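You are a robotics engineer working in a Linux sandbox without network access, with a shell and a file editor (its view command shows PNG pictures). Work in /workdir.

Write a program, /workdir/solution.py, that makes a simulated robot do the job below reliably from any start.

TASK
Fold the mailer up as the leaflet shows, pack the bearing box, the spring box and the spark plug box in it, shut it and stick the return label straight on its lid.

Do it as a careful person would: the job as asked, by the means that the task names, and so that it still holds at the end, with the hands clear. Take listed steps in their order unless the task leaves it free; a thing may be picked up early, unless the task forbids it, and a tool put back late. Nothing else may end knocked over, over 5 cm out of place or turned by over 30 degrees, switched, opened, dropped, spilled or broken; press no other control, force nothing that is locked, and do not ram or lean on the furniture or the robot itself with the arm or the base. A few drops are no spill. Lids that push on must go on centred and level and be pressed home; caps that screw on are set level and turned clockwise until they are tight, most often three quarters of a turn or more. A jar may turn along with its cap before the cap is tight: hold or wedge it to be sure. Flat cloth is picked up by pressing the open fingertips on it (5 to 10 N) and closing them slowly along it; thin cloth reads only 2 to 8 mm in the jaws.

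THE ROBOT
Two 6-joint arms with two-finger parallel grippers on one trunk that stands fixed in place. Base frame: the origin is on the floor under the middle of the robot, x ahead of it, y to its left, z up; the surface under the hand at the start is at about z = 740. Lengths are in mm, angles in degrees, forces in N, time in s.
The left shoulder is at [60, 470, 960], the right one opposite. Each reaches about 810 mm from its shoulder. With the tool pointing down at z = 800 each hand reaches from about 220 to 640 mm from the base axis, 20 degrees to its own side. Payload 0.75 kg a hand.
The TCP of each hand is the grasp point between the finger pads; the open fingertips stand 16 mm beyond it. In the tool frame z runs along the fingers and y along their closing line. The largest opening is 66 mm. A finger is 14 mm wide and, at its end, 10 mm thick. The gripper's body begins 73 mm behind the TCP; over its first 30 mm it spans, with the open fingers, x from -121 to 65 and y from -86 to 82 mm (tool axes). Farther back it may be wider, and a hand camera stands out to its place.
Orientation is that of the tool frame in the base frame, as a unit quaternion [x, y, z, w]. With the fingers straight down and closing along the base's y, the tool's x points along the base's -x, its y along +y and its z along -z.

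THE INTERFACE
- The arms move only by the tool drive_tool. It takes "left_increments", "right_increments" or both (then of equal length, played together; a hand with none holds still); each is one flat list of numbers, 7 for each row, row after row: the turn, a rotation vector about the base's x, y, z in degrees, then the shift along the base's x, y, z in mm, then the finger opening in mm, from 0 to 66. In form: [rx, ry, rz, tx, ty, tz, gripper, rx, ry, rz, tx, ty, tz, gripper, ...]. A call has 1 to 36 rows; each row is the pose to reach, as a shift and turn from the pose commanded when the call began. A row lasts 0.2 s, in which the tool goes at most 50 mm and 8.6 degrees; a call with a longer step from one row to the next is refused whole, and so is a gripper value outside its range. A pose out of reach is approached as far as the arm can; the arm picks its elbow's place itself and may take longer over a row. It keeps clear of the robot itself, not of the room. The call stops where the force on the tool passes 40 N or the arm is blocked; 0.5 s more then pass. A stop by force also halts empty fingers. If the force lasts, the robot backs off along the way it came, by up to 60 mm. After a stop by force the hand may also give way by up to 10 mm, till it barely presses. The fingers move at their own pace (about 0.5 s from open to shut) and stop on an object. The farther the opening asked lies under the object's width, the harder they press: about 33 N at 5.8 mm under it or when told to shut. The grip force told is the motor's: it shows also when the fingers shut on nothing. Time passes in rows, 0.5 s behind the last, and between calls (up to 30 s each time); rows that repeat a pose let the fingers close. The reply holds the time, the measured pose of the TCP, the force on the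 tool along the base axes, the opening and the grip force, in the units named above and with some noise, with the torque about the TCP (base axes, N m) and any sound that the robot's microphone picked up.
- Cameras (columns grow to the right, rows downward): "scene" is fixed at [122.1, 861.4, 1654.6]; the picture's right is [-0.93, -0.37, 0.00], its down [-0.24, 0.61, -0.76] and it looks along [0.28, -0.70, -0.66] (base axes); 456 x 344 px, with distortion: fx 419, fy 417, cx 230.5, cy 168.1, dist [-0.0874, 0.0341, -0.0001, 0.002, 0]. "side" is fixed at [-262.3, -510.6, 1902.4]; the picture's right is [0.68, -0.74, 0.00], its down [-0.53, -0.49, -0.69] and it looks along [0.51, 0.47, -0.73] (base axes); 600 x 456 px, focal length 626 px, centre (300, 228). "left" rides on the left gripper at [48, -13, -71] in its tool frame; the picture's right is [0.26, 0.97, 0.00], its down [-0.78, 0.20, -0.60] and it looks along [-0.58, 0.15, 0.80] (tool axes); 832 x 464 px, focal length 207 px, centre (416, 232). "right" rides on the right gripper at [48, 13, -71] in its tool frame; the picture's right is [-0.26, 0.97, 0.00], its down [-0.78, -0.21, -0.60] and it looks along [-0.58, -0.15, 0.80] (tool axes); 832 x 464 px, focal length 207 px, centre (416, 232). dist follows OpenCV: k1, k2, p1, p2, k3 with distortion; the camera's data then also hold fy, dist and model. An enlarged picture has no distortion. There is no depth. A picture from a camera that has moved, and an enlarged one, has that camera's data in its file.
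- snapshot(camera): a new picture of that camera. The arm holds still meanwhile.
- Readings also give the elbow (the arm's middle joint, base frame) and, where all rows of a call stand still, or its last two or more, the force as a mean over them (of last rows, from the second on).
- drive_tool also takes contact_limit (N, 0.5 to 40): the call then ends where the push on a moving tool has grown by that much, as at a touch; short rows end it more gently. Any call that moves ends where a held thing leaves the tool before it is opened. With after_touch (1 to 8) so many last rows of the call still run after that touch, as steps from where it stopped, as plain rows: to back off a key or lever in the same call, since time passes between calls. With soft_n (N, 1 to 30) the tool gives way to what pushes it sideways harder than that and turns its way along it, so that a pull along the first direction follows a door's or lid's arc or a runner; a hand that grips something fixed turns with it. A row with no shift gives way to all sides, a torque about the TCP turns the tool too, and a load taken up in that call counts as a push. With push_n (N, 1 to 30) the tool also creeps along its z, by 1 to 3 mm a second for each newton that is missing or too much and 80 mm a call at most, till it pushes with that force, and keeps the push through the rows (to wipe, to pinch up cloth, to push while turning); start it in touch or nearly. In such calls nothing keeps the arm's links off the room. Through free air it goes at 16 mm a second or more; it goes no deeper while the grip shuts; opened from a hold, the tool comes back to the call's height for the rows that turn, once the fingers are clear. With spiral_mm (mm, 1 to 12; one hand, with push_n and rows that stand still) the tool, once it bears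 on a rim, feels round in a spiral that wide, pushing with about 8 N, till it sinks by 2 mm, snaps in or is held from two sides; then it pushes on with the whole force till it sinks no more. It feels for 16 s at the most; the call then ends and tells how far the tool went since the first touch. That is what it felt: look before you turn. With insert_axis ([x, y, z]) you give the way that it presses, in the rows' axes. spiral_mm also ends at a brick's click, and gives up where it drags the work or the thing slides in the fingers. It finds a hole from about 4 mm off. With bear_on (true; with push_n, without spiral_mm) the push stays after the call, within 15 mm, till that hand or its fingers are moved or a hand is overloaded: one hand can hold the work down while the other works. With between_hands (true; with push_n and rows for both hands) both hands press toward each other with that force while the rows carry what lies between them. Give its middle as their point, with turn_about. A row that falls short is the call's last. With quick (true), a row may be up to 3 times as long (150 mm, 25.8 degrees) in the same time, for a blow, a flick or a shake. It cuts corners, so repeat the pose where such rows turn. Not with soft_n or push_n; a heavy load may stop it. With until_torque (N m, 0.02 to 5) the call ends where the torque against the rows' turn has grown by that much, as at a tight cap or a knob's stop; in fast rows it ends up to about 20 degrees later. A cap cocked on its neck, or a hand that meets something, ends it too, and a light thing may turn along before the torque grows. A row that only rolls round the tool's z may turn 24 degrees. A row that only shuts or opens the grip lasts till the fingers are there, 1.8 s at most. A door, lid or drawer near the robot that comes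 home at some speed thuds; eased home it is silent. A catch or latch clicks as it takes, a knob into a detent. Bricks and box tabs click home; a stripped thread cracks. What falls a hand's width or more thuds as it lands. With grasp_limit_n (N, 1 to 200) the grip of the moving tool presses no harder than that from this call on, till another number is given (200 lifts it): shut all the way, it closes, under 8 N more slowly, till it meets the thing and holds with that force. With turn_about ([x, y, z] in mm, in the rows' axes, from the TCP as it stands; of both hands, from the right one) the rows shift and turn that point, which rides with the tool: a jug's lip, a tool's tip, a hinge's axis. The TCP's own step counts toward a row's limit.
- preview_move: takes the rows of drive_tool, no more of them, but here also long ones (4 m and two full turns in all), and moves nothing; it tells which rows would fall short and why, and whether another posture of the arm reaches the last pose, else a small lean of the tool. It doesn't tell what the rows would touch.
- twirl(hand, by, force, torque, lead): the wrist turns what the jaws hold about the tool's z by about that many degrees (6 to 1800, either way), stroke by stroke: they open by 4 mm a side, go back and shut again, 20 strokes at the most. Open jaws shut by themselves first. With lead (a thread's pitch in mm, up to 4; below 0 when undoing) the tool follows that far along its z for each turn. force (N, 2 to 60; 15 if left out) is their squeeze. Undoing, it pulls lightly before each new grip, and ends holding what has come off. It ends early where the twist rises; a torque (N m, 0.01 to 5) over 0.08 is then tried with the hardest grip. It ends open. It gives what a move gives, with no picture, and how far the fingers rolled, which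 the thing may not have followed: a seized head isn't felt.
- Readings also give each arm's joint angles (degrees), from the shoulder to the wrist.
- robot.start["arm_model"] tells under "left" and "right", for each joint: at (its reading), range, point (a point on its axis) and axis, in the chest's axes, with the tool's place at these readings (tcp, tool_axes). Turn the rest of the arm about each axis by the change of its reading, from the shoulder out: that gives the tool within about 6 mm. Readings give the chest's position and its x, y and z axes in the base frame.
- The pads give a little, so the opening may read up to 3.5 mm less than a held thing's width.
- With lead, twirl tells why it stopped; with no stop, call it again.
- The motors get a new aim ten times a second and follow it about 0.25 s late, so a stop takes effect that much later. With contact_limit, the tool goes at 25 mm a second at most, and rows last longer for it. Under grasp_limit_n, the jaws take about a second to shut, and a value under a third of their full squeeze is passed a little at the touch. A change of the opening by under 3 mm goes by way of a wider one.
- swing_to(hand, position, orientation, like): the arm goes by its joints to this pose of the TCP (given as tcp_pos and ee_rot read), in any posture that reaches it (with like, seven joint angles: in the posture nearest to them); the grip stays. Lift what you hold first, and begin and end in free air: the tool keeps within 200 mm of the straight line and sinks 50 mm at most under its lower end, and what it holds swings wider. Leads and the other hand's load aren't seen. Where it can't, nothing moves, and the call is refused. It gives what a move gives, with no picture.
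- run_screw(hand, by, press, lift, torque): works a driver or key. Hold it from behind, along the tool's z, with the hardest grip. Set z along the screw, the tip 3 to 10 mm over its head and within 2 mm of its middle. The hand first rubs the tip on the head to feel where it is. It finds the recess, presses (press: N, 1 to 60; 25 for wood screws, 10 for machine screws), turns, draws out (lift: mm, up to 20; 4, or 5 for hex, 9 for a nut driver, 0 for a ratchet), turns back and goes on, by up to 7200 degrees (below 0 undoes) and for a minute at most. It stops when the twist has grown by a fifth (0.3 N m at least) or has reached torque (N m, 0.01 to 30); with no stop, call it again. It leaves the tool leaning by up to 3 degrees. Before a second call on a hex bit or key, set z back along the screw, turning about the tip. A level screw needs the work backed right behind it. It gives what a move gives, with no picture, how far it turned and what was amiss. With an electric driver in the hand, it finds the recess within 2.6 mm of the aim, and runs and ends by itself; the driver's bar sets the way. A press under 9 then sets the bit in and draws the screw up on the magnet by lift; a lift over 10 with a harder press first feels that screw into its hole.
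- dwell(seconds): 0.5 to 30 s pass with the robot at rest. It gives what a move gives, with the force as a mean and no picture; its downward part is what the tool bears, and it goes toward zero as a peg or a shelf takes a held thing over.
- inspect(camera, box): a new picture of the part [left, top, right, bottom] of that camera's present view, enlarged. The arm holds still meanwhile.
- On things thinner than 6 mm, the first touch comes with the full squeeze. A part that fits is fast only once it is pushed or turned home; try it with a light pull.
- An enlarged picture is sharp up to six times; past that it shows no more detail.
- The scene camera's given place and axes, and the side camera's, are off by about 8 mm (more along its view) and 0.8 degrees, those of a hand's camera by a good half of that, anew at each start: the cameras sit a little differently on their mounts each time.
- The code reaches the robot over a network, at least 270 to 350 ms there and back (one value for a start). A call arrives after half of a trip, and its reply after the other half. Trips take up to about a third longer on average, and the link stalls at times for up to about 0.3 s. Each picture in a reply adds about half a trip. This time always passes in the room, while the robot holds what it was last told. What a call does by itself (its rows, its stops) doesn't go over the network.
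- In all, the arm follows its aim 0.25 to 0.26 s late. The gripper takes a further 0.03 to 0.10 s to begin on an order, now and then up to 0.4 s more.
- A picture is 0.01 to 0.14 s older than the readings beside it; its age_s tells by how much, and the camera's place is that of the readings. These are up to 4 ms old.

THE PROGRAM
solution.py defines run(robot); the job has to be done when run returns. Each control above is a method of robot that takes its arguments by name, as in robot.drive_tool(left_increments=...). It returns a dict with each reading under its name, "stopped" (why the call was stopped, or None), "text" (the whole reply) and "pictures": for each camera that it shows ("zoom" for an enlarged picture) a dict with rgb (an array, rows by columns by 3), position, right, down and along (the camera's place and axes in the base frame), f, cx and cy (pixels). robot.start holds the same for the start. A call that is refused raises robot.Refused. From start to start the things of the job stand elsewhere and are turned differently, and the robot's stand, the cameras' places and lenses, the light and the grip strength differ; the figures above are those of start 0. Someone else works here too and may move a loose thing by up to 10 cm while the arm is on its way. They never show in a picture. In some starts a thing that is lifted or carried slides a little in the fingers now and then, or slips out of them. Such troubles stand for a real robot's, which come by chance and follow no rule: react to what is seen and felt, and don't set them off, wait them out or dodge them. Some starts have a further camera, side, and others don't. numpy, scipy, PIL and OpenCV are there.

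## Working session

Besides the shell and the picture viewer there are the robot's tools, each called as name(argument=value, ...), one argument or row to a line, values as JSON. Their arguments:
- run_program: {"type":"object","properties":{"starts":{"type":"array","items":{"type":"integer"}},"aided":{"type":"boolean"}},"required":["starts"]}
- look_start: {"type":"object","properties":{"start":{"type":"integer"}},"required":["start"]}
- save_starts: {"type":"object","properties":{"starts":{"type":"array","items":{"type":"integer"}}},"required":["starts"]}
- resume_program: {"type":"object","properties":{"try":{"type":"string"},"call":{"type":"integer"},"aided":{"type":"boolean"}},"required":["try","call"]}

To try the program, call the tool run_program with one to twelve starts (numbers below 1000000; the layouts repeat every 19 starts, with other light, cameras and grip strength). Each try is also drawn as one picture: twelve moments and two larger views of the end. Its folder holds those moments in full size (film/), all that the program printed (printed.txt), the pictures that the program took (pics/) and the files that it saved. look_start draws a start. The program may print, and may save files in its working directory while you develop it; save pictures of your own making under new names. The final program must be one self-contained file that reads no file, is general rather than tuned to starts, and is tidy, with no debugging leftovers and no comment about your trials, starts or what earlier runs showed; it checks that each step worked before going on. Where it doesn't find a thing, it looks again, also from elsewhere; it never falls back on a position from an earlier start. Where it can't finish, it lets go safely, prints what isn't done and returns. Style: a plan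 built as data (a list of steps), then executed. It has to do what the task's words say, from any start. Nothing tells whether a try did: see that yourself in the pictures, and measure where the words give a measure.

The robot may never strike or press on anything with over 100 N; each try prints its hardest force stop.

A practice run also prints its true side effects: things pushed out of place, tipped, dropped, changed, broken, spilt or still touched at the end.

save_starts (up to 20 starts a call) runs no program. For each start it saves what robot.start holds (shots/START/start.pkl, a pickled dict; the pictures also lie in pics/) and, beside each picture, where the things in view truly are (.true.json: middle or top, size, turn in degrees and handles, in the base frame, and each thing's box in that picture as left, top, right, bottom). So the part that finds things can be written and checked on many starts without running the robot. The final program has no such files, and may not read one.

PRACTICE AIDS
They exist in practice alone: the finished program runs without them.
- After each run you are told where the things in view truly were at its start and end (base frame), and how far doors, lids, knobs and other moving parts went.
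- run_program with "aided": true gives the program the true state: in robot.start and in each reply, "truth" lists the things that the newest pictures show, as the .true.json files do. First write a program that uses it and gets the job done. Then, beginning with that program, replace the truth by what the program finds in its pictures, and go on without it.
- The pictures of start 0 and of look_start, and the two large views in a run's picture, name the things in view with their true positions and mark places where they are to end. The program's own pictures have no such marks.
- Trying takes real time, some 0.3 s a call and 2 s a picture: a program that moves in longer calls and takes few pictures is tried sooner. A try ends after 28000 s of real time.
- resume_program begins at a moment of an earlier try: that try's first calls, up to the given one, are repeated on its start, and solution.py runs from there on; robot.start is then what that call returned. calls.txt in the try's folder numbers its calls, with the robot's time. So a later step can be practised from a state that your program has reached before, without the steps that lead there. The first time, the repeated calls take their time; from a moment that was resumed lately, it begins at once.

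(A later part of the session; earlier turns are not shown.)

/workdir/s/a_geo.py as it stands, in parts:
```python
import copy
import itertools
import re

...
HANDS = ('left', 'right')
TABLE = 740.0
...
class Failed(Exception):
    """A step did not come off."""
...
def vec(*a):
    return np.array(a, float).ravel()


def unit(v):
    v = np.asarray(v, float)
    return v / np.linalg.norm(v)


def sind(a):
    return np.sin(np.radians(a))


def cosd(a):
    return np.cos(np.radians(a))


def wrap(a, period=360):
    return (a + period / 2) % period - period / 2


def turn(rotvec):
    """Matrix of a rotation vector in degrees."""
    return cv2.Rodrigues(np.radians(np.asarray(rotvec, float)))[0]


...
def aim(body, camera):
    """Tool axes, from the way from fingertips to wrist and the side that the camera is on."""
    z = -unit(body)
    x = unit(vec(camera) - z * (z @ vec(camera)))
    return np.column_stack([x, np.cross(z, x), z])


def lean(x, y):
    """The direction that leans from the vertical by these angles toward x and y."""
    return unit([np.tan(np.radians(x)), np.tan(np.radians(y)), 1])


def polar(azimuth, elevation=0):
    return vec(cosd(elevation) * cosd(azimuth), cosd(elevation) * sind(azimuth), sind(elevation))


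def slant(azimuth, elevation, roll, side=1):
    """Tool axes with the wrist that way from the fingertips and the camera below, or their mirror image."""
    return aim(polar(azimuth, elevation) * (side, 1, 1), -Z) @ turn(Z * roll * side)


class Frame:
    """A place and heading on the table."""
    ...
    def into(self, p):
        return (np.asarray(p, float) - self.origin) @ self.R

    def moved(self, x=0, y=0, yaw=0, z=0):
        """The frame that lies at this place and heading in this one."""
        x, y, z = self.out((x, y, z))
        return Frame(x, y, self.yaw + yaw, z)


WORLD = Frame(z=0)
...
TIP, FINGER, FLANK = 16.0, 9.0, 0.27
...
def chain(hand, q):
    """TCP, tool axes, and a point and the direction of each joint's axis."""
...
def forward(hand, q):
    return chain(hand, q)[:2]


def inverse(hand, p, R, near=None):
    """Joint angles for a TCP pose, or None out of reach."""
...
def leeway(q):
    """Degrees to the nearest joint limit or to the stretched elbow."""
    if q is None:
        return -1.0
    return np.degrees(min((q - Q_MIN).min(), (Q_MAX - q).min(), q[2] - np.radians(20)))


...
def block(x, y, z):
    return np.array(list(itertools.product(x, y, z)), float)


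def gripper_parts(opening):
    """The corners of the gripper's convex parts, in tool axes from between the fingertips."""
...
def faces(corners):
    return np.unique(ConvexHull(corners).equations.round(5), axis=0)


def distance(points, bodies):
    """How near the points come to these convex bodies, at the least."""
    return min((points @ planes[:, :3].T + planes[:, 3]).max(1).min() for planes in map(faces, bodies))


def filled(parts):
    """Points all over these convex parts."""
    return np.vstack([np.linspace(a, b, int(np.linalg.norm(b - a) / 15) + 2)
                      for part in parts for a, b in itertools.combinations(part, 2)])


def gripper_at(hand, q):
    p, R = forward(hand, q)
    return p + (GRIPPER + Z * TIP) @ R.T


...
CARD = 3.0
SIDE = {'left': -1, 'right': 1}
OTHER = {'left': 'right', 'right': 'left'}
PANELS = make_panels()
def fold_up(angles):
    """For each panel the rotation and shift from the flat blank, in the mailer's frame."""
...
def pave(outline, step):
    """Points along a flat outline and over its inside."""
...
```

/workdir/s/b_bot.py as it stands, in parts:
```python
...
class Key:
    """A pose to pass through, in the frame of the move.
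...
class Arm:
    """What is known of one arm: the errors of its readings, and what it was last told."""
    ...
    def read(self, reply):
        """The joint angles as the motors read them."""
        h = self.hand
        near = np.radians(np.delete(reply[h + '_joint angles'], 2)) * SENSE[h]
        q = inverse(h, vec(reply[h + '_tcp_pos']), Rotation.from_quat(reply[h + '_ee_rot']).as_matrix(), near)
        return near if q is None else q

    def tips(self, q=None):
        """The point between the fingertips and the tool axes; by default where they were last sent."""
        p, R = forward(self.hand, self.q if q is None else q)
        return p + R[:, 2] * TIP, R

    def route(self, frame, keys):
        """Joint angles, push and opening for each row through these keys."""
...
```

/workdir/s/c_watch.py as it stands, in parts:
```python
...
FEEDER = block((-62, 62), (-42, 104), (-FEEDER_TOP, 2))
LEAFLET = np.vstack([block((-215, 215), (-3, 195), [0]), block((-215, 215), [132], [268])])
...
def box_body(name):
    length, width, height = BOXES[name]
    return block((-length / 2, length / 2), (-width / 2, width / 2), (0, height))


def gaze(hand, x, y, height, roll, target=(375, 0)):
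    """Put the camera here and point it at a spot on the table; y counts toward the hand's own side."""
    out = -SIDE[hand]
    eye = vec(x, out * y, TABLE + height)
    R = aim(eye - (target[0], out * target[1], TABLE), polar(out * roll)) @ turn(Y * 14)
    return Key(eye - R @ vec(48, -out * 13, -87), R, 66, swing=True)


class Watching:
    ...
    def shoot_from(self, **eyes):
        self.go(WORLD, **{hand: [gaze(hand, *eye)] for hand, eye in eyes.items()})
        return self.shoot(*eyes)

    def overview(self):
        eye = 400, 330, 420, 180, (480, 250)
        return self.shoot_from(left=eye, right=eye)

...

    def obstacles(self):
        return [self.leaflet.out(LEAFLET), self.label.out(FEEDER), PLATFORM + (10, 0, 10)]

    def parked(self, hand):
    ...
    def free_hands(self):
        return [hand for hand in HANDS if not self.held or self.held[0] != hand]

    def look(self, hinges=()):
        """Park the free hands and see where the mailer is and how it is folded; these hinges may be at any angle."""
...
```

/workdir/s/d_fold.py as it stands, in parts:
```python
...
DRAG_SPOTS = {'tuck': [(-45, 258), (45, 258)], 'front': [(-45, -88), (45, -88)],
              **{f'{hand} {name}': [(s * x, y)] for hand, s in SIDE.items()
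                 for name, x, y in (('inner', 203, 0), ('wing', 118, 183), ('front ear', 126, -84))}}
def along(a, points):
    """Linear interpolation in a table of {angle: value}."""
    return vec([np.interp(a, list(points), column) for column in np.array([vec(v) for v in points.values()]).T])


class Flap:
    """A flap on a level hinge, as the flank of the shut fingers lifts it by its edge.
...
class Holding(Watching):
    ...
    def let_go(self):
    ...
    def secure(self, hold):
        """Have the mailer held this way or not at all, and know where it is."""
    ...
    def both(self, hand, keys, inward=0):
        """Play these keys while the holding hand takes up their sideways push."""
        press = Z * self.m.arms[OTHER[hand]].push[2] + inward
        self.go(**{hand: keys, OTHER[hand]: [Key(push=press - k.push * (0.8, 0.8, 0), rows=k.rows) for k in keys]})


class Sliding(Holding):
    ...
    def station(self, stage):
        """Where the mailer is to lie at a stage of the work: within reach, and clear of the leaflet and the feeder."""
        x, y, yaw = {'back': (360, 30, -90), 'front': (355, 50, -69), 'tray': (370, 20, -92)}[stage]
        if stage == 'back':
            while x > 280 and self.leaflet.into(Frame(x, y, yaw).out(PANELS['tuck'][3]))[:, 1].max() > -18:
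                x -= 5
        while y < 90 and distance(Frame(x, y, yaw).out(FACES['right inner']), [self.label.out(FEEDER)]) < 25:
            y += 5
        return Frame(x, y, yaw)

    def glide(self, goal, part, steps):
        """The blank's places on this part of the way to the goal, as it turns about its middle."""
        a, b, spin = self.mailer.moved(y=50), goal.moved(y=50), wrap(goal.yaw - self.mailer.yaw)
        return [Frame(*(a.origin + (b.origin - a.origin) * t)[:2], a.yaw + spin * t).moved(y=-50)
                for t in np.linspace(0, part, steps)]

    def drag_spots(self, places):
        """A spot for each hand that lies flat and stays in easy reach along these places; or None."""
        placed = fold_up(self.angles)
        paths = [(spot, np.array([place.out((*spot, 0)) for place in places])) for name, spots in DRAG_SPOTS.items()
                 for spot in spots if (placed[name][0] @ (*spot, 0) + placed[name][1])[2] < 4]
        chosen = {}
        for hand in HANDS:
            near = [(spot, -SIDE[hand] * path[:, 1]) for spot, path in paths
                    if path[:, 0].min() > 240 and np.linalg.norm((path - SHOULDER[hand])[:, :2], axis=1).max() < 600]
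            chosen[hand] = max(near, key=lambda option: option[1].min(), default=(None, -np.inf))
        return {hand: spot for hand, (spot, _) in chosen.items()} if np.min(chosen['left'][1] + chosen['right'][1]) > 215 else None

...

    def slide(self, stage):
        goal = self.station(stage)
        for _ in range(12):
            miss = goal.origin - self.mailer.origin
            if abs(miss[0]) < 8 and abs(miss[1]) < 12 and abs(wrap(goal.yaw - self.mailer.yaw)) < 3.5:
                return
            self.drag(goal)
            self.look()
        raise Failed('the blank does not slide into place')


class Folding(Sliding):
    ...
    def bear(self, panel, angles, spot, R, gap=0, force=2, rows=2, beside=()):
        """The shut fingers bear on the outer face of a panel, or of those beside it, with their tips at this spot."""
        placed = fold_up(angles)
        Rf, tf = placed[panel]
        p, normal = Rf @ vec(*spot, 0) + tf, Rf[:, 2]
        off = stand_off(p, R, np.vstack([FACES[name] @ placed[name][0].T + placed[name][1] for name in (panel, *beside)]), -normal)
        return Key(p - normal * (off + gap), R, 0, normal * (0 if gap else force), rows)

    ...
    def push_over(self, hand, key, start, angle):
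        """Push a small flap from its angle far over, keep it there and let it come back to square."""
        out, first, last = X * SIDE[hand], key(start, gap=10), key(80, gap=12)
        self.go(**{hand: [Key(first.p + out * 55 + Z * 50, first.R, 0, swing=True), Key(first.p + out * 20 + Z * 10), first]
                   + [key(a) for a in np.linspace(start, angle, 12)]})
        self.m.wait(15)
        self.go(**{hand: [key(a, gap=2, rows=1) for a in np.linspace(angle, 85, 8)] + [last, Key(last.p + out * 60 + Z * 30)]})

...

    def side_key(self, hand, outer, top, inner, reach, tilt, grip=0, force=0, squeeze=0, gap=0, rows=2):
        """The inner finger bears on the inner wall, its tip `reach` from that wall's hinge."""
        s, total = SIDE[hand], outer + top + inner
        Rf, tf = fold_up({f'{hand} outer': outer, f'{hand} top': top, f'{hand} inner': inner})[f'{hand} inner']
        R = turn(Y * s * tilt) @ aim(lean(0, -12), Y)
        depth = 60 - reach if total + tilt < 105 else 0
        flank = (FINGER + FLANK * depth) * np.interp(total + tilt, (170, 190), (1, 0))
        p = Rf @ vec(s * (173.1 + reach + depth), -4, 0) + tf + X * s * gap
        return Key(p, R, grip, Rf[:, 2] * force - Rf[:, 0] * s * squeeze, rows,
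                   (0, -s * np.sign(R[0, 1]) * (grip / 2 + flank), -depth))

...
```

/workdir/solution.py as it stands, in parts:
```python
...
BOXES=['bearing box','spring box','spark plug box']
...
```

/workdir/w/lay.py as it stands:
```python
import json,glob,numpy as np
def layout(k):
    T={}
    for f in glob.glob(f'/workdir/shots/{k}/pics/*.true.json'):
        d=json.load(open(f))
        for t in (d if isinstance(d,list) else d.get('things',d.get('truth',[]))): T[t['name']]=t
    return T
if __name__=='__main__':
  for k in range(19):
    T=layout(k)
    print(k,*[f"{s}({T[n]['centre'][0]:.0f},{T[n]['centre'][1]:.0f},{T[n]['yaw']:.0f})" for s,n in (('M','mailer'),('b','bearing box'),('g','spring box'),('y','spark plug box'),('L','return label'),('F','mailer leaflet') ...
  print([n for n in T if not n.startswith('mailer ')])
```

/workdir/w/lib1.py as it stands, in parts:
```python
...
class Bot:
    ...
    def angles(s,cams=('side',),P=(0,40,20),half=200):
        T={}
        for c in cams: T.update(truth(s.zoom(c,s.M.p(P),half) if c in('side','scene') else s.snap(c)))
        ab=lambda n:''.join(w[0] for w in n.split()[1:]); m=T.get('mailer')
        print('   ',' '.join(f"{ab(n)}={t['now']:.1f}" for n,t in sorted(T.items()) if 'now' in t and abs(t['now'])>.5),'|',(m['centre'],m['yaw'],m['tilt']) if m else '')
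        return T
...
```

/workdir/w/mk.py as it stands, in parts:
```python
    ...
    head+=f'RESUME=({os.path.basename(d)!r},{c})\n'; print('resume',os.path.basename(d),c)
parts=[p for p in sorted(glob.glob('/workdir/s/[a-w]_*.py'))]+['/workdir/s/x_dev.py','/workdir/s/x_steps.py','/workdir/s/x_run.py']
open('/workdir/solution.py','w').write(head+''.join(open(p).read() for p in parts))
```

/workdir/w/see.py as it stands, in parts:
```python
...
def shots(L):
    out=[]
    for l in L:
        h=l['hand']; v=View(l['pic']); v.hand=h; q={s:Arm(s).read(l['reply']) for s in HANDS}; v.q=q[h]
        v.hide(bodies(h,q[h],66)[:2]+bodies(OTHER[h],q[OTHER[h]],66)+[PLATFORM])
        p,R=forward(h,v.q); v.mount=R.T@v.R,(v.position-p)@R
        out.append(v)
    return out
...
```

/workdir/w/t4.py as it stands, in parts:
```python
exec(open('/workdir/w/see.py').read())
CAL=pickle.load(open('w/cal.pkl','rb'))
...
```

```bash
cd /workdir && cat > s/e_pack.py <<'E'


# ---------------------------------------------------------------- packing and shutting

SLOTS = {'bearing box': (-41, 7, 0), 'spring box': (45, -7, 0), 'spark plug box': (4, 0, 7)}
PACKING_LEAN = [(-16, 0)]
ANY_LEAN = list(itertools.product((-44, -30, -16, 0, 16, 30), (0, -9, 9, -17, 17)))


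def grip_point(name):
    return Z * (BOXES[name][2] - 12)


def grip_opening(name):
    return min(66, BOXES[name][1] + 26)


class Packing(Folding):
    """The left hand moves the boxes. A grip is the tool's axes in the box's frame, whose x runs along the box."""

    def room(self, name, place, grip):
        """How much room the left arm has to hold a box that lies at this place."""
        p, R = place.out(grip_point(name)), place.R @ grip
        reach = min(leeway(inverse('left', p - R[:, 2] * (TIP + back), R)) for back in (0, 100))
        if reach < 0:
            return reach
        others = [self.boxes[other].out(box_body(other)) for other in BOXES if other != name]
        return min(reach, distance(p + filled(gripper_parts(grip_opening(name))) @ R.T, self.obstacles() + others))

    def best_grip(self, name, place, leans):
        """The grip with the most room, and that room."""
        length, width, _ = BOXES[name]
        options = [(turn(Z * a) @ aim(lean(*tilt), X), abs(tilt[0]) / 20 + abs(tilt[1]) / 2.5)
                   for a in range(0, 360, 90 if length == width else 180) for tilt in leans]
        rated = [(grip, self.room(name, place, grip), cost) for grip, cost in options]
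        return max(rated, key=lambda option: min(option[1], 18) - option[2] + option[1] / 100)[:2]

    def seek(self, name):
        """Look for a box all over the table."""
        self.find_box(name, self.overview() + self.shoot_from(left=(480, 330, 330, 0, (560, 260)), right=FAR_EYES[0]))

    def pick(self, name, leans):
        """Lift a box; tells the grip."""
        p, opening = grip_point(name), grip_opening(name)
        for _ in range(4):
            place = self.boxes[name]
            grip, room = self.best_grip(name, place, leans)
            if room < 2:
                raise Failed(f'the {name} is out of reach')
            self.go(place, left=[Key(p - grip[:, 2] * 100, grip, 66, swing=True)])
            try:
                seen = self.find_box(name, self.shoot('left'))
            except Failed:
                self.seek(name)
                continue
            period = 90 if name == 'bearing box' else 180
            found = place.moved(*place.into(self.boxes[name].origin)[:2], wrap(self.boxes[name].yaw - place.yaw, period))
            if seen > 0.6 and np.linalg.norm(found.origin - place.origin) < 15 and abs(found.yaw - place.yaw) < 10:
                break
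        else:
            raise Failed(f'the {name} is not clearly seen')
        self.go(found, left=[Key(p - grip[:, 2] * 30, grip, opening), Key(p, rows=3), Key(p, grip=0, rows=4), Key(rows=2)])
        self.check_grip(name)
        self.go(found, True, left=[Key(p + Z * 20, rows=2), Key(p - grip[:, 2] * 70 + Z * 20)])
        self.check_grip(name)
        return grip

    def check_grip(self, name):
        if not -6 < self.m.opening('left') - BOXES[name][1] < 4:
            raise Failed(f'the {name} is not between the jaws')

    def sweep(self):
        """A convex body round all places that the blank will pass."""
        places = self.glide(self.station('back'), 1, 9) + [self.station('front'), self.station('tray')]
        corners = np.vstack([place.out(np.vstack(OUTLINES)) for place in places])
        return np.vstack([corners - Z * 50, corners + Z * 50])

    def well_placed(self, name, place, zone):
        return (zone is None or distance(place.out(box_body(name)), [zone]) > 45) and self.best_grip(name, place, PACKING_LEAN)[1] > 10

    def set_aside(self, name, zone=None):
        """Unless a box lies clear of the zone and can be gripped for packing, move it to the nearest place where it does."""
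        if self.well_placed(name, self.boxes[name], zone):
            return
        grip, p = self.pick(name, ANY_LEAN), grip_point(name)
        start, others = self.boxes[name], [self.boxes[other].out(box_body(other)) for other in BOXES if other != name]
        places = [Frame(x, y, yaw) for x in range(330, 580, 30) for y in range(360, 461, 25) for yaw in range(0, 360, 45)]
        for place in sorted(places, key=lambda f: np.linalg.norm(f.origin - start.origin)):
            corners = place.out(filled([box_body(name)]))
            if (self.leaflet.into(corners)[:, 1].min() > -430 and distance(corners, others) > 40
                    and self.room(name, place, grip) > 10 and self.well_placed(name, place.moved(), zone)):
                break
        else:
            raise Failed(f'there is no room for the {name}')
        self.go(place, True, left=[Key(p + Z * 85, grip, swing=True), Key(p + Z * 15), Key(p + Z, rows=3)])
        self.check_grip(name)
        self.go(place, left=[Key(grip=grip_opening(name), rows=3), Key(rows=1), Key(p - grip[:, 2] * 30), Key(p - grip[:, 2] * 100, grip=66)])
        self.find_box(name, self.shoot('left'))

    def make_room(self, name):
        self.set_aside(name, self.sweep())

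    def pack(self, name):
        self.set_aside(name)
        self.pick(name, PACKING_LEAN)
        (x, tilt, drop), width = SLOTS[name], BOXES[name][1]
        R = turn(Y * tilt) @ turn(Z * 90) @ aim(lean(*PACKING_LEAN[0]), X)
        p, above = vec(x, 4, CARD + drop + abs(sind(tilt)) * width / 2) + grip_point(name), vec(x / 2, -4, 105)
        self.go(None, True, left=[Key((-300, -50, 130), R, swing=True), Key(above)])
        self.check_grip(name)
        self.go(None, True, left=[Key(p + (-x / 10, 0, 25)), Key(p, rows=4)])
        self.go(left=[Key(rows=1), Key(grip=width + 7, rows=3), Key(rows=1), Key(p + (-x / 8, 0, 30), rows=3), Key(above), Key(grip=66, rows=3)])
        self.find_box(name, self.shoot('left'))
        self.go(left=[Key((-250, -40, 130))])
        if (abs(self.mailer.into(self.boxes[name].origin)[:2]) > (80, 40)).any():
            raise Failed(f'the {name} is not in the tray')


class Shutting(Packing):
    """The lid goes down with its wings and its tuck inside."""

    def fold_wing(self, hand):
        s, wing = SIDE[hand], f'{hand} wing'
        poses = {0: (1, 27, -4), 80: (-15, 42, -5), 156: (-25, 36, -15)}

        def key(a, gap=0, **how):
            flex = 0 if gap else 6 * cosd(a) * min(a / 15, 1)
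            return self.bear(wing, {**self.angles, 'lid': self.angles['lid'] + flex, wing: a}, (s * 132, 176),
                             slant(*along(a, poses), s), gap, force=3, **how)
        self.push_over(hand, key, self.angles[wing], 146)

    def crease_tuck(self):
        """Slip the jaws over the tuck and turn them about its hinge."""
        def key(a, grip, back=0, rows=2, swing=False):
            Rf, tf = fold_up({**self.angles, 'tuck': a})['tuck']
            body = Rf @ polar(122 - a * 0.15)
            return Key(Rf @ vec(22, 240, CARD / 2) + tf + body * back, aim(body, -X), grip, rows=rows, swing=swing)
        rest = self.angles['tuck']
        self.go(left=[key(rest, 44, 75, None, True), key(rest, 44, rows=5), key(rest, 7, rows=3)]
                + [key(a, 7) for a in np.linspace(rest, 94, 11)])
        self.m.wait(6)
        self.go(left=[key(a, 7, rows=1) for a in np.linspace(88, 52, 8)] + [key(52, 30, rows=3), key(52, 30, 75, 4)])

    def tuck_key(self, lid, tuck, reach, force, tilt, grip, side=0, gap=0, rows=2):
        """The front fingertip bears on the tuck, `reach` from its hinge; the other one stands over the lid."""
        back = np.interp(tuck, (75, 95), (91, 84.5))
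        Rf, tf = fold_up({'back': back, 'lid': lid + 90 - back, 'tuck': tuck})['tuck']
        R, normal = aim(lean(side, tilt), -X), Rf[:, 2]
        front = -np.sign(R[1, 1])
        edge = vec(5 * np.tanh(8 * normal @ R[:, 0]), front * (grip / 2 + 7 * np.clip(front * 8 * normal @ R[:, 1], 0, 1)), 0)
        return Key(Rf @ vec(np.interp(lid, (0, 50), (20, 42)), 229.5 + reach, -gap) + tf, R, grip, normal * force, rows, edge)

    def lid_key(self, lid, tilt, grip, force=1, drag=0, gap=0, rows=2):
        """The rear fingertip bears on the lid."""
        Rf, tf = fold_up({'back': 86, 'lid': lid + 4})['lid']
        R = aim(lean(-22, tilt), -X)
        return Key(Rf @ vec(42, 204, -gap) + tf, R, grip, Rf[:, 2] * force + Rf[:, 1] * drag, rows, (0, np.sign(R[1, 1]) * grip / 2, 0))

    def shut(self):
        """With the jaws astride the corner of lid and tuck, bring the tuck down behind the front wall; press the lid home."""
        lid, tuck = self.angles['back'] + self.angles['lid'] - 90, self.angles['tuck']
        start = self.tuck_key(lid, tuck, 35, 0, 5, 66, -28, gap=15, rows=None)
        self.go(left=[Key(start.p + (0, -25, 45), start.R, 66, at=start.at, swing=True), start])
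        path = [(lid, tuck, 35, 0, 5, 66, -28), (13, 64, 35, 2.5, 0, 66, -26), (30, 74, 34, 3.5, -12, 66, -24),
                (45, 90, 33, 5, -24, 48, -22), (55, 107, 33, 6, -30, 37, -22), (69, 103, 32, 4.5, -28, 37, -22)]
        self.both('left', [self.tuck_key(*row) for a, b in zip(path, path[1:]) for row in np.linspace(a, b, 4)[1:]], -4 * X)
        self.both('left', [self.lid_key(71, -12, 44, rows=3), self.lid_key(74, -5, 66, rows=3)]
                  + [self.lid_key(a, -5, 66, 3) for a in (79, 84, 89)] + [self.lid_key(91, -5, 66, 12, 5, rows=4)], -4 * X)
        self.m.wait(15)
        self.both('left', [self.lid_key(90, -5, 66, 0, gap=gap) for gap in (0, 10, 60)], -4 * X)
E
cat > s/f_label.py <<'E'


# ---------------------------------------------------------------- the label

LID_TOP = 65.0


class Labelling(Shutting):
    """Poses on the label are in its frame: y from the free end, which is gripped, toward the end on the feeder."""

    def label_key(self, shift=(0, 0, 0), grip=0, back=0, **how):
        askew, camera = self.label_grip
        body = polar(askew - 90, 21)
        return Key(vec(min(askew * 0.4, 16), -27, 0) + shift + body * back, aim(body, polar(askew) * camera), grip, **how)

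    def label_spot(self):
        return self.mailer.moved(20, z=LID_TOP)

    def label_room(self, grip):
        """How much room the right arm has to peel and lay the label with this grip."""
        self.label_grip, room = grip, []
        for place, key in itertools.product((self.label, self.label_spot().moved(z=10)), (self.label_key(), self.label_key(Z * 30, back=60))):
            p, R = place.out(key.p), place.R @ key.R
            room += [leeway(inverse('right', p - R[:, 2] * TIP, R)), distance(p + filled(gripper_parts(26)) @ R.T, [PLATFORM]) - 10]
        return min(*room, 15) - abs(grip[0] - 30) / 20 - (grip[1] > 0)

    def peel_label(self):
        self.find_label(self.shoot_from(right=(400, 330, 420, 180, (480, 250))))
        self.label_grip = max(itertools.product(range(0, 76, 5), (-1, 1)), key=self.label_room)
        key = self.label_key
        self.go(self.label, right=[key((0, 0, 30), 66, 60, swing=True)])
        self.shoot('right')
        self.go(self.label, right=[key((0, 0, 0), 26, 30), key((0, -3, 0), 26, rows=4), key(rows=5), key(rows=2)])
        self.go(self.label, True, right=[key((0, 0, 8), rows=3), key((0, 3, 25), rows=5), key((0, 8, 50), rows=6), key((0, 5, 90), rows=6)])
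        self.shoot('right')

    def lay_label(self):
        key, spot = self.label_key, self.label_spot()
        self.go(spot, True, right=[key((0, 0, 90)), key((0, 3, 28))])
        self.shoot('left', 'right')
        self.go(spot, True, left=[Key((-60, 10, 60), aim(lean(-30, 0), -X), 0, swing=True)], right=[key((0, 1, 12), rows=6)])
        self.go(spot, left=[Key((0, 22, 20)), Key((0, 22, 2), rows=3), Key(push=-Z * 8, rows=3)])
        self.go(spot, right=[key((0, 1, 16), 10, rows=3), key((0, 1, 16), 10, 10, rows=5), key((0, 1, 8), 10, 32, rows=6)])
        self.go(spot, right=[key((0, 0, 80), 10, 40)], left=[Key(rows=2), Key((0, 22, 15)), Key((-60, 10, 60))])

    def stick_label(self):
        self.peel_label()
        self.lay_label()

    def press_label(self):
        """Dab the label down all over."""
        R, keys = aim(lean(-15, 0), -X), []
        for y, x in itertools.product((26, 0, -26), (0, -22, 22)):
            keys += [Key((x, y, 12), R), Key((x, y, 2), rows=2), Key(push=-Z * 7, rows=2), Key(push=-Z * 7, rows=1), Key((x, y, 12), rows=2)]
        self.go(self.label_spot(), left=[Key((0, 26, 60), R, 0, swing=True), *keys, Key((-30, 0, 70))])
E
cat > s/g_job.py <<'E'


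# ---------------------------------------------------------------- the plan

class Step:
    """what: in words; action, details: the method and its arguments; hold: how the mailer is held meanwhile;
    goal: {hinge: (least, most)}, the angles that show it is done; also: further hinges that it bends.
    """

    def __init__(self, what, action, *details, hold=None, goal=None, also=()):
        self.what, self.action, self.details, self.hold = what, action, details, hold
        self.goal, self.hinges = goal or {}, (*(goal or ()), *also)


def ear_steps(hand):
    return [Step(f'fold the {hand} {wall} ear in', Job.fold_ear, hand, wall, hold=(OTHER[hand], 'clamp'),
                 goal={f'{hand} {wall} ear': (76, 180)}, also=[wall]) for wall in ('front', 'back')]


def side_steps(hand):
    hold, (outer, top, inner) = (OTHER[hand], 'clamp'), (f'{hand} {name}' for name in ('outer', 'top', 'inner'))
    return [Step('stand the back wall upright', Job.nudge_back_wall, hand, hold=hold, goal={'back': (82, 180)}),
            Step(f'lift the {hand} side flap', Job.nick, hand, SIDE_FLAP[hand], 4, 52, hold=hold, goal={inner: (6, 180)}, also=[top]),
            Step(f'roll the {hand} side over and lock it', Job.roll_side, hand, hold=hold,
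                 goal={outer: (82, 98), top: (60, 120), inner: (60, 120)})]


def make_plan():
    by_right, by_left = ('right', 'press', (0, -6), (14, 0), (-1, 0, 0)), ('left', 'press', (20, 10), (-15, 0), (1, 0, 0))
    by_flap, by_wall = ('right', 'press', (205, 0), (20, 0), (-1, 0, 0)), ('right', 'steady')
    return [
        *(Step(f'move the {name} out of the way', Job.make_room, name) for name in BOXES),
        Step('lay the blank square', Job.slide, 'back'),
        Step('lift the lid end', Job.nick, 'left', LID_FLAP, 3.8, 40, hold=by_right, goal={'back': (3, 180)}),
        Step('raise the back wall', Job.lift, 'left', LID_FLAP, 72, 12, 2.2, 8, hold=by_right, goal={'back': (26, 180)}, also=['lid']),
        Step('turn the blank', Job.slide, 'front'),
        Step('lift the front edge', Job.nick, 'right', FRONT_FLAP, 2.7, 34, hold=by_left, goal={'front': (6, 180)}),
        Step('raise the front wall', Job.lift, 'right', FRONT_FLAP, 100, 9, 2.5, 0.5, hold=by_left, goal={'front': (32, 180)}),
        Step('fold the back wall up', Job.set_back_wall, hold=by_flap, goal={'back': (72, 180)}, also=['lid']),
        Step('fold the front wall up', Job.set_front_wall, hold=by_flap, goal={'front': (74, 180)}),
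        Step('lay the tray square', Job.slide, 'tray'),
        *ear_steps('right'), *ear_steps('left'), *side_steps('left'), *side_steps('right'),
        *(Step(f'pack the {name}', Job.pack, name) for name in BOXES),
        Step('fold the right wing in', Job.fold_wing, 'right', hold=('left', 'clamp', 32, 12), goal={'right wing': (78, 180)}, also=['lid']),
        Step('fold the left wing in', Job.fold_wing, 'left', hold=('right', 'clamp', 28, 8), goal={'left wing': (78, 180)}, also=['lid']),
        Step('crease the tuck', Job.crease_tuck, hold=by_wall, goal={'tuck': (32, 180)}, also=['lid']),
        Step('shut the lid', Job.shut, hold=by_wall, goal={'lid': (84, 180)}, also=['tuck']),
        Step('stick the label on', Job.stick_label),
        Step('press the label down', Job.press_label),
    ]


class Job(Labelling):
    """Carries out the steps: each is checked, and tried again if it has not worked."""

    TRIES = 4

    def reached(self, step):
        return all(least <= self.angles[hinge] <= most for hinge, (least, most) in step.goal.items())

    def withdraw(self, hand):
        """Back a hand away from whatever it touches."""
        p, R = self.m.arms[hand].tips()
        grip = min(66, max(self.m.opening(hand), 0) + 12)
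        for way in (-R[:, 2] * 80 + Z * 10, Z * 80, -R[:, 2] * 30):
            try:
                return self.go(WORLD, **{hand: [Key(grip=grip, rows=3), Key(p + way, rows=6)]})
            except Failed:
                pass

    def recover(self, hinges):
        for hand in self.free_hands():
            if self.m.arms[hand].tips()[0][2] < TABLE + 230:
                self.withdraw(hand)
        self.let_go()
        self.look(hinges)

    def perform(self, step):
        trouble = None
        for self.tries in range(self.TRIES):
            try:
                if trouble:
                    self.recover(step.hinges)
                trouble = None
                if step.goal and self.reached(step):
                    return
                self.secure(step.hold)
                step.action(self, *step.details)
                if step.goal:
                    self.look(step.hinges)
                if self.reached(step):
                    return
            except (Failed, self.m.robot.Refused) as why:
                trouble = why
                print(f'{step.what}: {why}')
        raise Failed(trouble or 'it does not stay')
E
cat > s/x_dry.py <<'E'
# offline checker
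import pickle,sys
sys.path.insert(0,'/workdir/w')
from lay import layout
np.set_printoptions(precision=1, suppress=True, linewidth=200)
SAMP={n:pave(p[3],6) for n,p in PANELS.items()}
_G={}
PN=['fing','fing','rail','cube','d405','wrist']
def gmodel(g):
    g=round(g/4)*4
    if g not in _G:
        out=[]
        for V in gripper_parts(g):
            H=ConvexHull(V); E={tuple(sorted((s[i],s[i-1]))) for s in H.simplices for i in range(3)}
            P=np.array([V[a]+(V[b]-V[a])*t for a,b in E for t in np.linspace(0,1,int(np.linalg.norm(V[a]-V[b])/14)+2)])
            out.append((np.unique(H.equations.round(5),axis=0),P,V))
        _G[g]=out
    return _G[g]
def dd(P,E): return (P@E[:,:3].T+E[:,3]).max(1).min()
def clear(state,M,angles,obst={},moving=HANDS):
    out={}; placed=fold_up(angles); W={}
    cards={n:M.out(SAMP[n]@R.T+t) for n,(R,t) in placed.items()}
    for h,(q,g) in state.items():
        p,R,pts,_=chain(h,q); p=p+R[:,2]*TIP; W[h]=(p,R,gmodel(g),pts); out[h,'joint','limit']=leeway(q)
    for h,(p,R,G,pts) in W.items():
        loc={n:(P-p)@R for n,P in cards.items()}
        for (E,P,V),pn in zip(G,PN):
            def put(k,d): out[h,pn,k]=min(d,out.get((h,pn,k),1e9))
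            c=V.mean(0); r=np.linalg.norm(V-c,axis=1).max()+25
            for n,L in loc.items():
                if pn=='fing' and cards[n][:,2].max()<TABLE+4: continue
                L=L[((L-c)**2).sum(1)<r*r]
                if len(L): put(n,dd(L,E)-1.5)
            Q=p+P@R.T
            if pn!='fing': put('table',Q[:,2].min()-TABLE)
            if h in moving:
                for n,E2 in obst.items(): put(n,dd(Q,E2))
            if h=='left' and 'right' in W:
                p2,R2,G2,pts2=W['right']
                if np.linalg.norm(p2-p)>420: continue
                L=(Q-p2)@R2
                for (E2,P2,V2),pn2 in zip(G2,PN):
                    put('R'+pn2,max(dd(L,E2),-99)); put('R'+pn2,dd((p2+P2@R2.T-p)@R,E))
        F=pts[2]+(pts[3]-pts[2])*np.linspace(0,1,8)[:,None]
        out[h,'arm','platform']=np.maximum(F[:,0]-178,F[:,2]-836).min()-42
    return out
def picture(state,M,angles,s=.75):
    views=[(X,-Y,Z),(X,-Z,-Y),(Y,-Z,X)]; ims=[]
    for k,(a,b,d) in enumerate(views):
        im=np.full((int((480 if k==0 else 330)*s),int(620*s),3),255,np.uint8); o=np.array([310,300 if k<2 else 300])*s
        items=[(p[3]@R.T+t,(90,150,200)) for (n,p),(R,t) in zip(PANELS.items(),fold_up(angles).values())]
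        items.append((M.into(block((100,178),(-300,400),(773,836))),(200,200,200)))
        for h,(q,g) in state.items():
            p,R=forward(h,q); p=p+R[:,2]*TIP
            items+=[(M.into(p+V@R.T),(90,200,90) if h=='left' else (220,140,110)) for V in gripper_parts(g)]
        for P,c in sorted(items,key=lambda i:(i[0]@d).mean()):
            uv=(np.c_[P@a,P@b]*s+o).astype(np.int32)
            if c!=(90,150,200): uv=cv2.convexHull(uv)
            ov=im.copy(); cv2.fillPoly(ov,[uv],c); im=cv2.addWeighted(ov,.55,im,.45,0); cv2.polylines(im,[uv],True,(0,0,0),1)
        ims.append(im)
    return np.vstack(ims)
class Rb:
    class Refused(Exception): pass
class DryMotion(Motion):
    "angles follow the keys that carry them (key.a)"
    def __init__(s):
        s.arms={h:Arm(h) for h in HANDS}; s.time=0; s.shots=[]; s.limit=10; s.robot=Rb; s.worst={}; s.stride=2; s.open={'left':0,'right':0}
        for h,a in s.arms.items():
            k=gaze(h,*FAR_EYES[0]); a.q=inverse(h,k.p-k.R[:,2]*TIP,k.R); a.push=np.zeros(3); a.grip=66
    def go(s,frame,keys,carrying=False):
        routes={}; marks={}
        for h,ks in keys.items():
            a=s.arms[h]; st=a.q,a.push,a.grip; rows=[]
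            try:
              for k in ks:
                r=a.route(frame,[k]); a.q,a.push,a.grip=r[-1]; rows+=r
                if hasattr(k,'a') and not k.swing: marks[len(rows)-1]=k.a
            finally: a.q,a.push,a.grip=st
            routes[h]=rows
        n=max(map(len,routes.values())); J=s.job
        obst=dict(leaflet=J.leaflet.out(LEAFLET),feeder=J.label.out(FEEDER),platform=PLATFORM,**{b.split()[0]:F.out(box_body(b)) for b,F in J.boxes.items() if b!=J.busy}); obst={k:faces(v) for k,v in obst.items()}
        A=dict(J.angles); A.update(J.live)
        for i in range(n):
            for h,r in routes.items(): a=s.arms[h]; a.q,a.push,a.grip=r[min(i,len(r)-1)]
            if marks and i>=min(marks): J.live.update({m:np.interp(i,list(marks),[v.get(m,A[m]) for v in marks.values()]) for m in marks[min(marks)]}); A.update(J.live)
            st={h:(a.q,a.grip) for h,a in s.arms.items()}
            if s.limit>-50 and (i%s.stride==0 or i==n-1):
                for k,d in clear(st,J.mailer,A,obst,routes).items():
                    if d<s.worst.get(k,(s.limit+8*(k[2]=='platform'),))[0]: s.worst[k]=(d,len(s.shots),i)
        s.time+=n*.2+.9; s.shots.append((st,J.mailer,A))
    def report(s,skip=()):
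        w=[(k,v) for k,v in sorted(s.worst.items(),key=lambda x:x[1][0]) if not any(f(k) for f in skip)]; s.worst={}
        return ' '.join(f"{k[0][0]}.{k[1]}/{k[2].replace('right ','r').replace('left ','l')}={d:.0f}#{g}@{i}" for k,(d,g,i) in w[:7])
    def measured(s,h): return s.arms[h].tips()
    def opening(s,h): return s.open[h]
    def verify(s,h): pass
    def wait(s,t): s.time+=t
    def draw(s,idx,f='/workdir/w/a.png'): cv2.imwrite(f,np.hstack([picture(*s.shots[i]) for i in idx]))
E
cat > w/dry.py <<'E'
import glob
for f in sorted(glob.glob('/workdir/s/[a-w]_*.py'))+['/workdir/s/x_dry.py']: exec(open(f).read())
LEAF={0:(801,41,-91),2:(787,62,-83),10:(761,61,-86),11:(688,77,-86),13:(761,181,-86),16:(791,-37,-82),5:(800,60,-90),14:(840,20,-90),15:(790,60,-90)}
_k=Flap.key
def _key(s,a,*x,**k):
    r=_k(s,a,*x,**k); r.a={'back' if 'wing' in s.panel else s.panel:a}; return r
Flap.key=_key
def _wrap(cls,name,f):
    g=getattr(cls,name)
    def w(s,*x,**k):
        r=g(s,*x,**k); r.a=f(*x); return r
    setattr(cls,name,w)
_wrap(Folding,'bear',lambda p,a,*x:dict(a))
_wrap(Folding,'side_key',lambda h,o,t,i,*x:{f'{h} outer':o,f'{h} top':t,f'{h} inner':i})
_wrap(Shutting,'tuck_key',lambda l,t,*x:{'lid':l,'tuck':t})
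_wrap(Shutting,'lid_key',lambda l,*x:{'lid':l,'tuck':90})
RES={'lift the lid end':{'back':5.5},'raise the back wall':{'back':42},'lift the front edge':{'front':11},'raise the front wall':{'front':50},'fold the back wall up':{'back':84},'fold the front wall up':{'front':86},
 'stand the back wall upright':{'back':88},'crease the tuck':{'tuck':50},'shut the lid':{'lid':90,'tuck':90}}
for h in HANDS: RES.update({f'fold the {h} front ear in':{f'{h} front ear':92},f'fold the {h} back ear in':{f'{h} back ear':92,'back':78},f'lift the {h} side flap':{f'{h} top':5,f'{h} inner':11},f'roll the {h} side over and lock it':{f'{h} {n}':90 for n in('outer','top','inner')},f'fold the {h} wing in':{f'{h} wing':93}})
class DryJob(Job):
    TRIES=1
    def __init__(s,k):
        Job.__init__(s,DryMotion()); s.m.job=s; T=layout(k); F=lambda n,z=TABLE:Frame(*T[n]['centre'][:2],T[n]['yaw'],z)
        s.mailer=F('mailer'); s.label=F('return label',815); s.boxes={n:F(n) for n in BOXES}; s.leaflet=Frame(*LEAF.get(k,(765,60,-90))).moved(y=-96); s.live={}; s.busy=None; s.drags=0; s.moved=0
    def shoot(s,*h): s.m.time+=1+len(h)*.5; return []
    def track(s,hinges):
        if hinges: s.angles.update(RES[s.step.what])
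        s.live={}
    def find_label(s,v): pass
    def check_grip(s,n): pass
    def drag(s,g): s.drags+=1; Job.drag(s,g)
    def pick(s,n,l): s.busy=n; s.first=True; s.moved+=len(l)>1; return Job.pick(s,n,l)
    def go(s,frame=None,*a,**k): s.last=frame; Job.go(s,frame,*a,**k)
    def find_box(s,n,v):
        if not s.first: s.boxes[n]=s.last or s.mailer.moved(SLOTS[n][0],4,90); s.busy=None
        s.first=False; return 1
def dry(k,sel=lambda i,st:True,skip=(),limit=10):
    j=DryJob(k)
    for i,st in enumerate(make_plan()):
        j.step=st; j.m.limit=limit if sel(i,st) else -99; t=j.m.time
        try: j.perform(st)
        except Failed as e: print(k,i,'FAILED',st.what,e); return j
        r=j.m.report(skip)
        if r: print(k,i,st.what,'|',r)
    print(k,'time',round(j.m.time),'drags',j.drags,'staged',j.moved,[j.station(n).origin[:2].astype(int).tolist() for n in('back','front','tray')])
    return j
def search_best(f,x0,sd,n=400,seed=0):
    r=np.random.default_rng(seed)
    def val(x):
        d=f(x)
        return -1e3 if d is None else -4*np.log(np.exp(-np.clip(list(d.values()),-40,60)/4).sum())
    x=vec(x0); v=val(x); s=1.
    for i in range(n):
        y=x+r.normal(size=len(x))*sd*s*(r.random(len(x))<.6); w=val(y)
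        if w>v: x,v=y,w
        s=max(.12,1-i/n)
    d=f(x); print(x.round(0),round(v,1),[(k,round(c)) for k,c in sorted(d.items(),key=lambda i:i[1])[:6]] if d else None); return x
E
cat > w/t3.py <<'E'
exec(open('/workdir/w/dry.py').read())
j=dry(0)
E
time python3 w/t3.py
```

```text
0 3 lay the blank square | r.d405/feeder=6#14@8
lift the lid end: the left hand cannot go straight to [591. 140. 840.]
0 4 FAILED lift the lid end the left hand cannot go straight to [591. 140. 840.]
real	0m3.777s
user	0m3.722s
sys	0m0.149s
```

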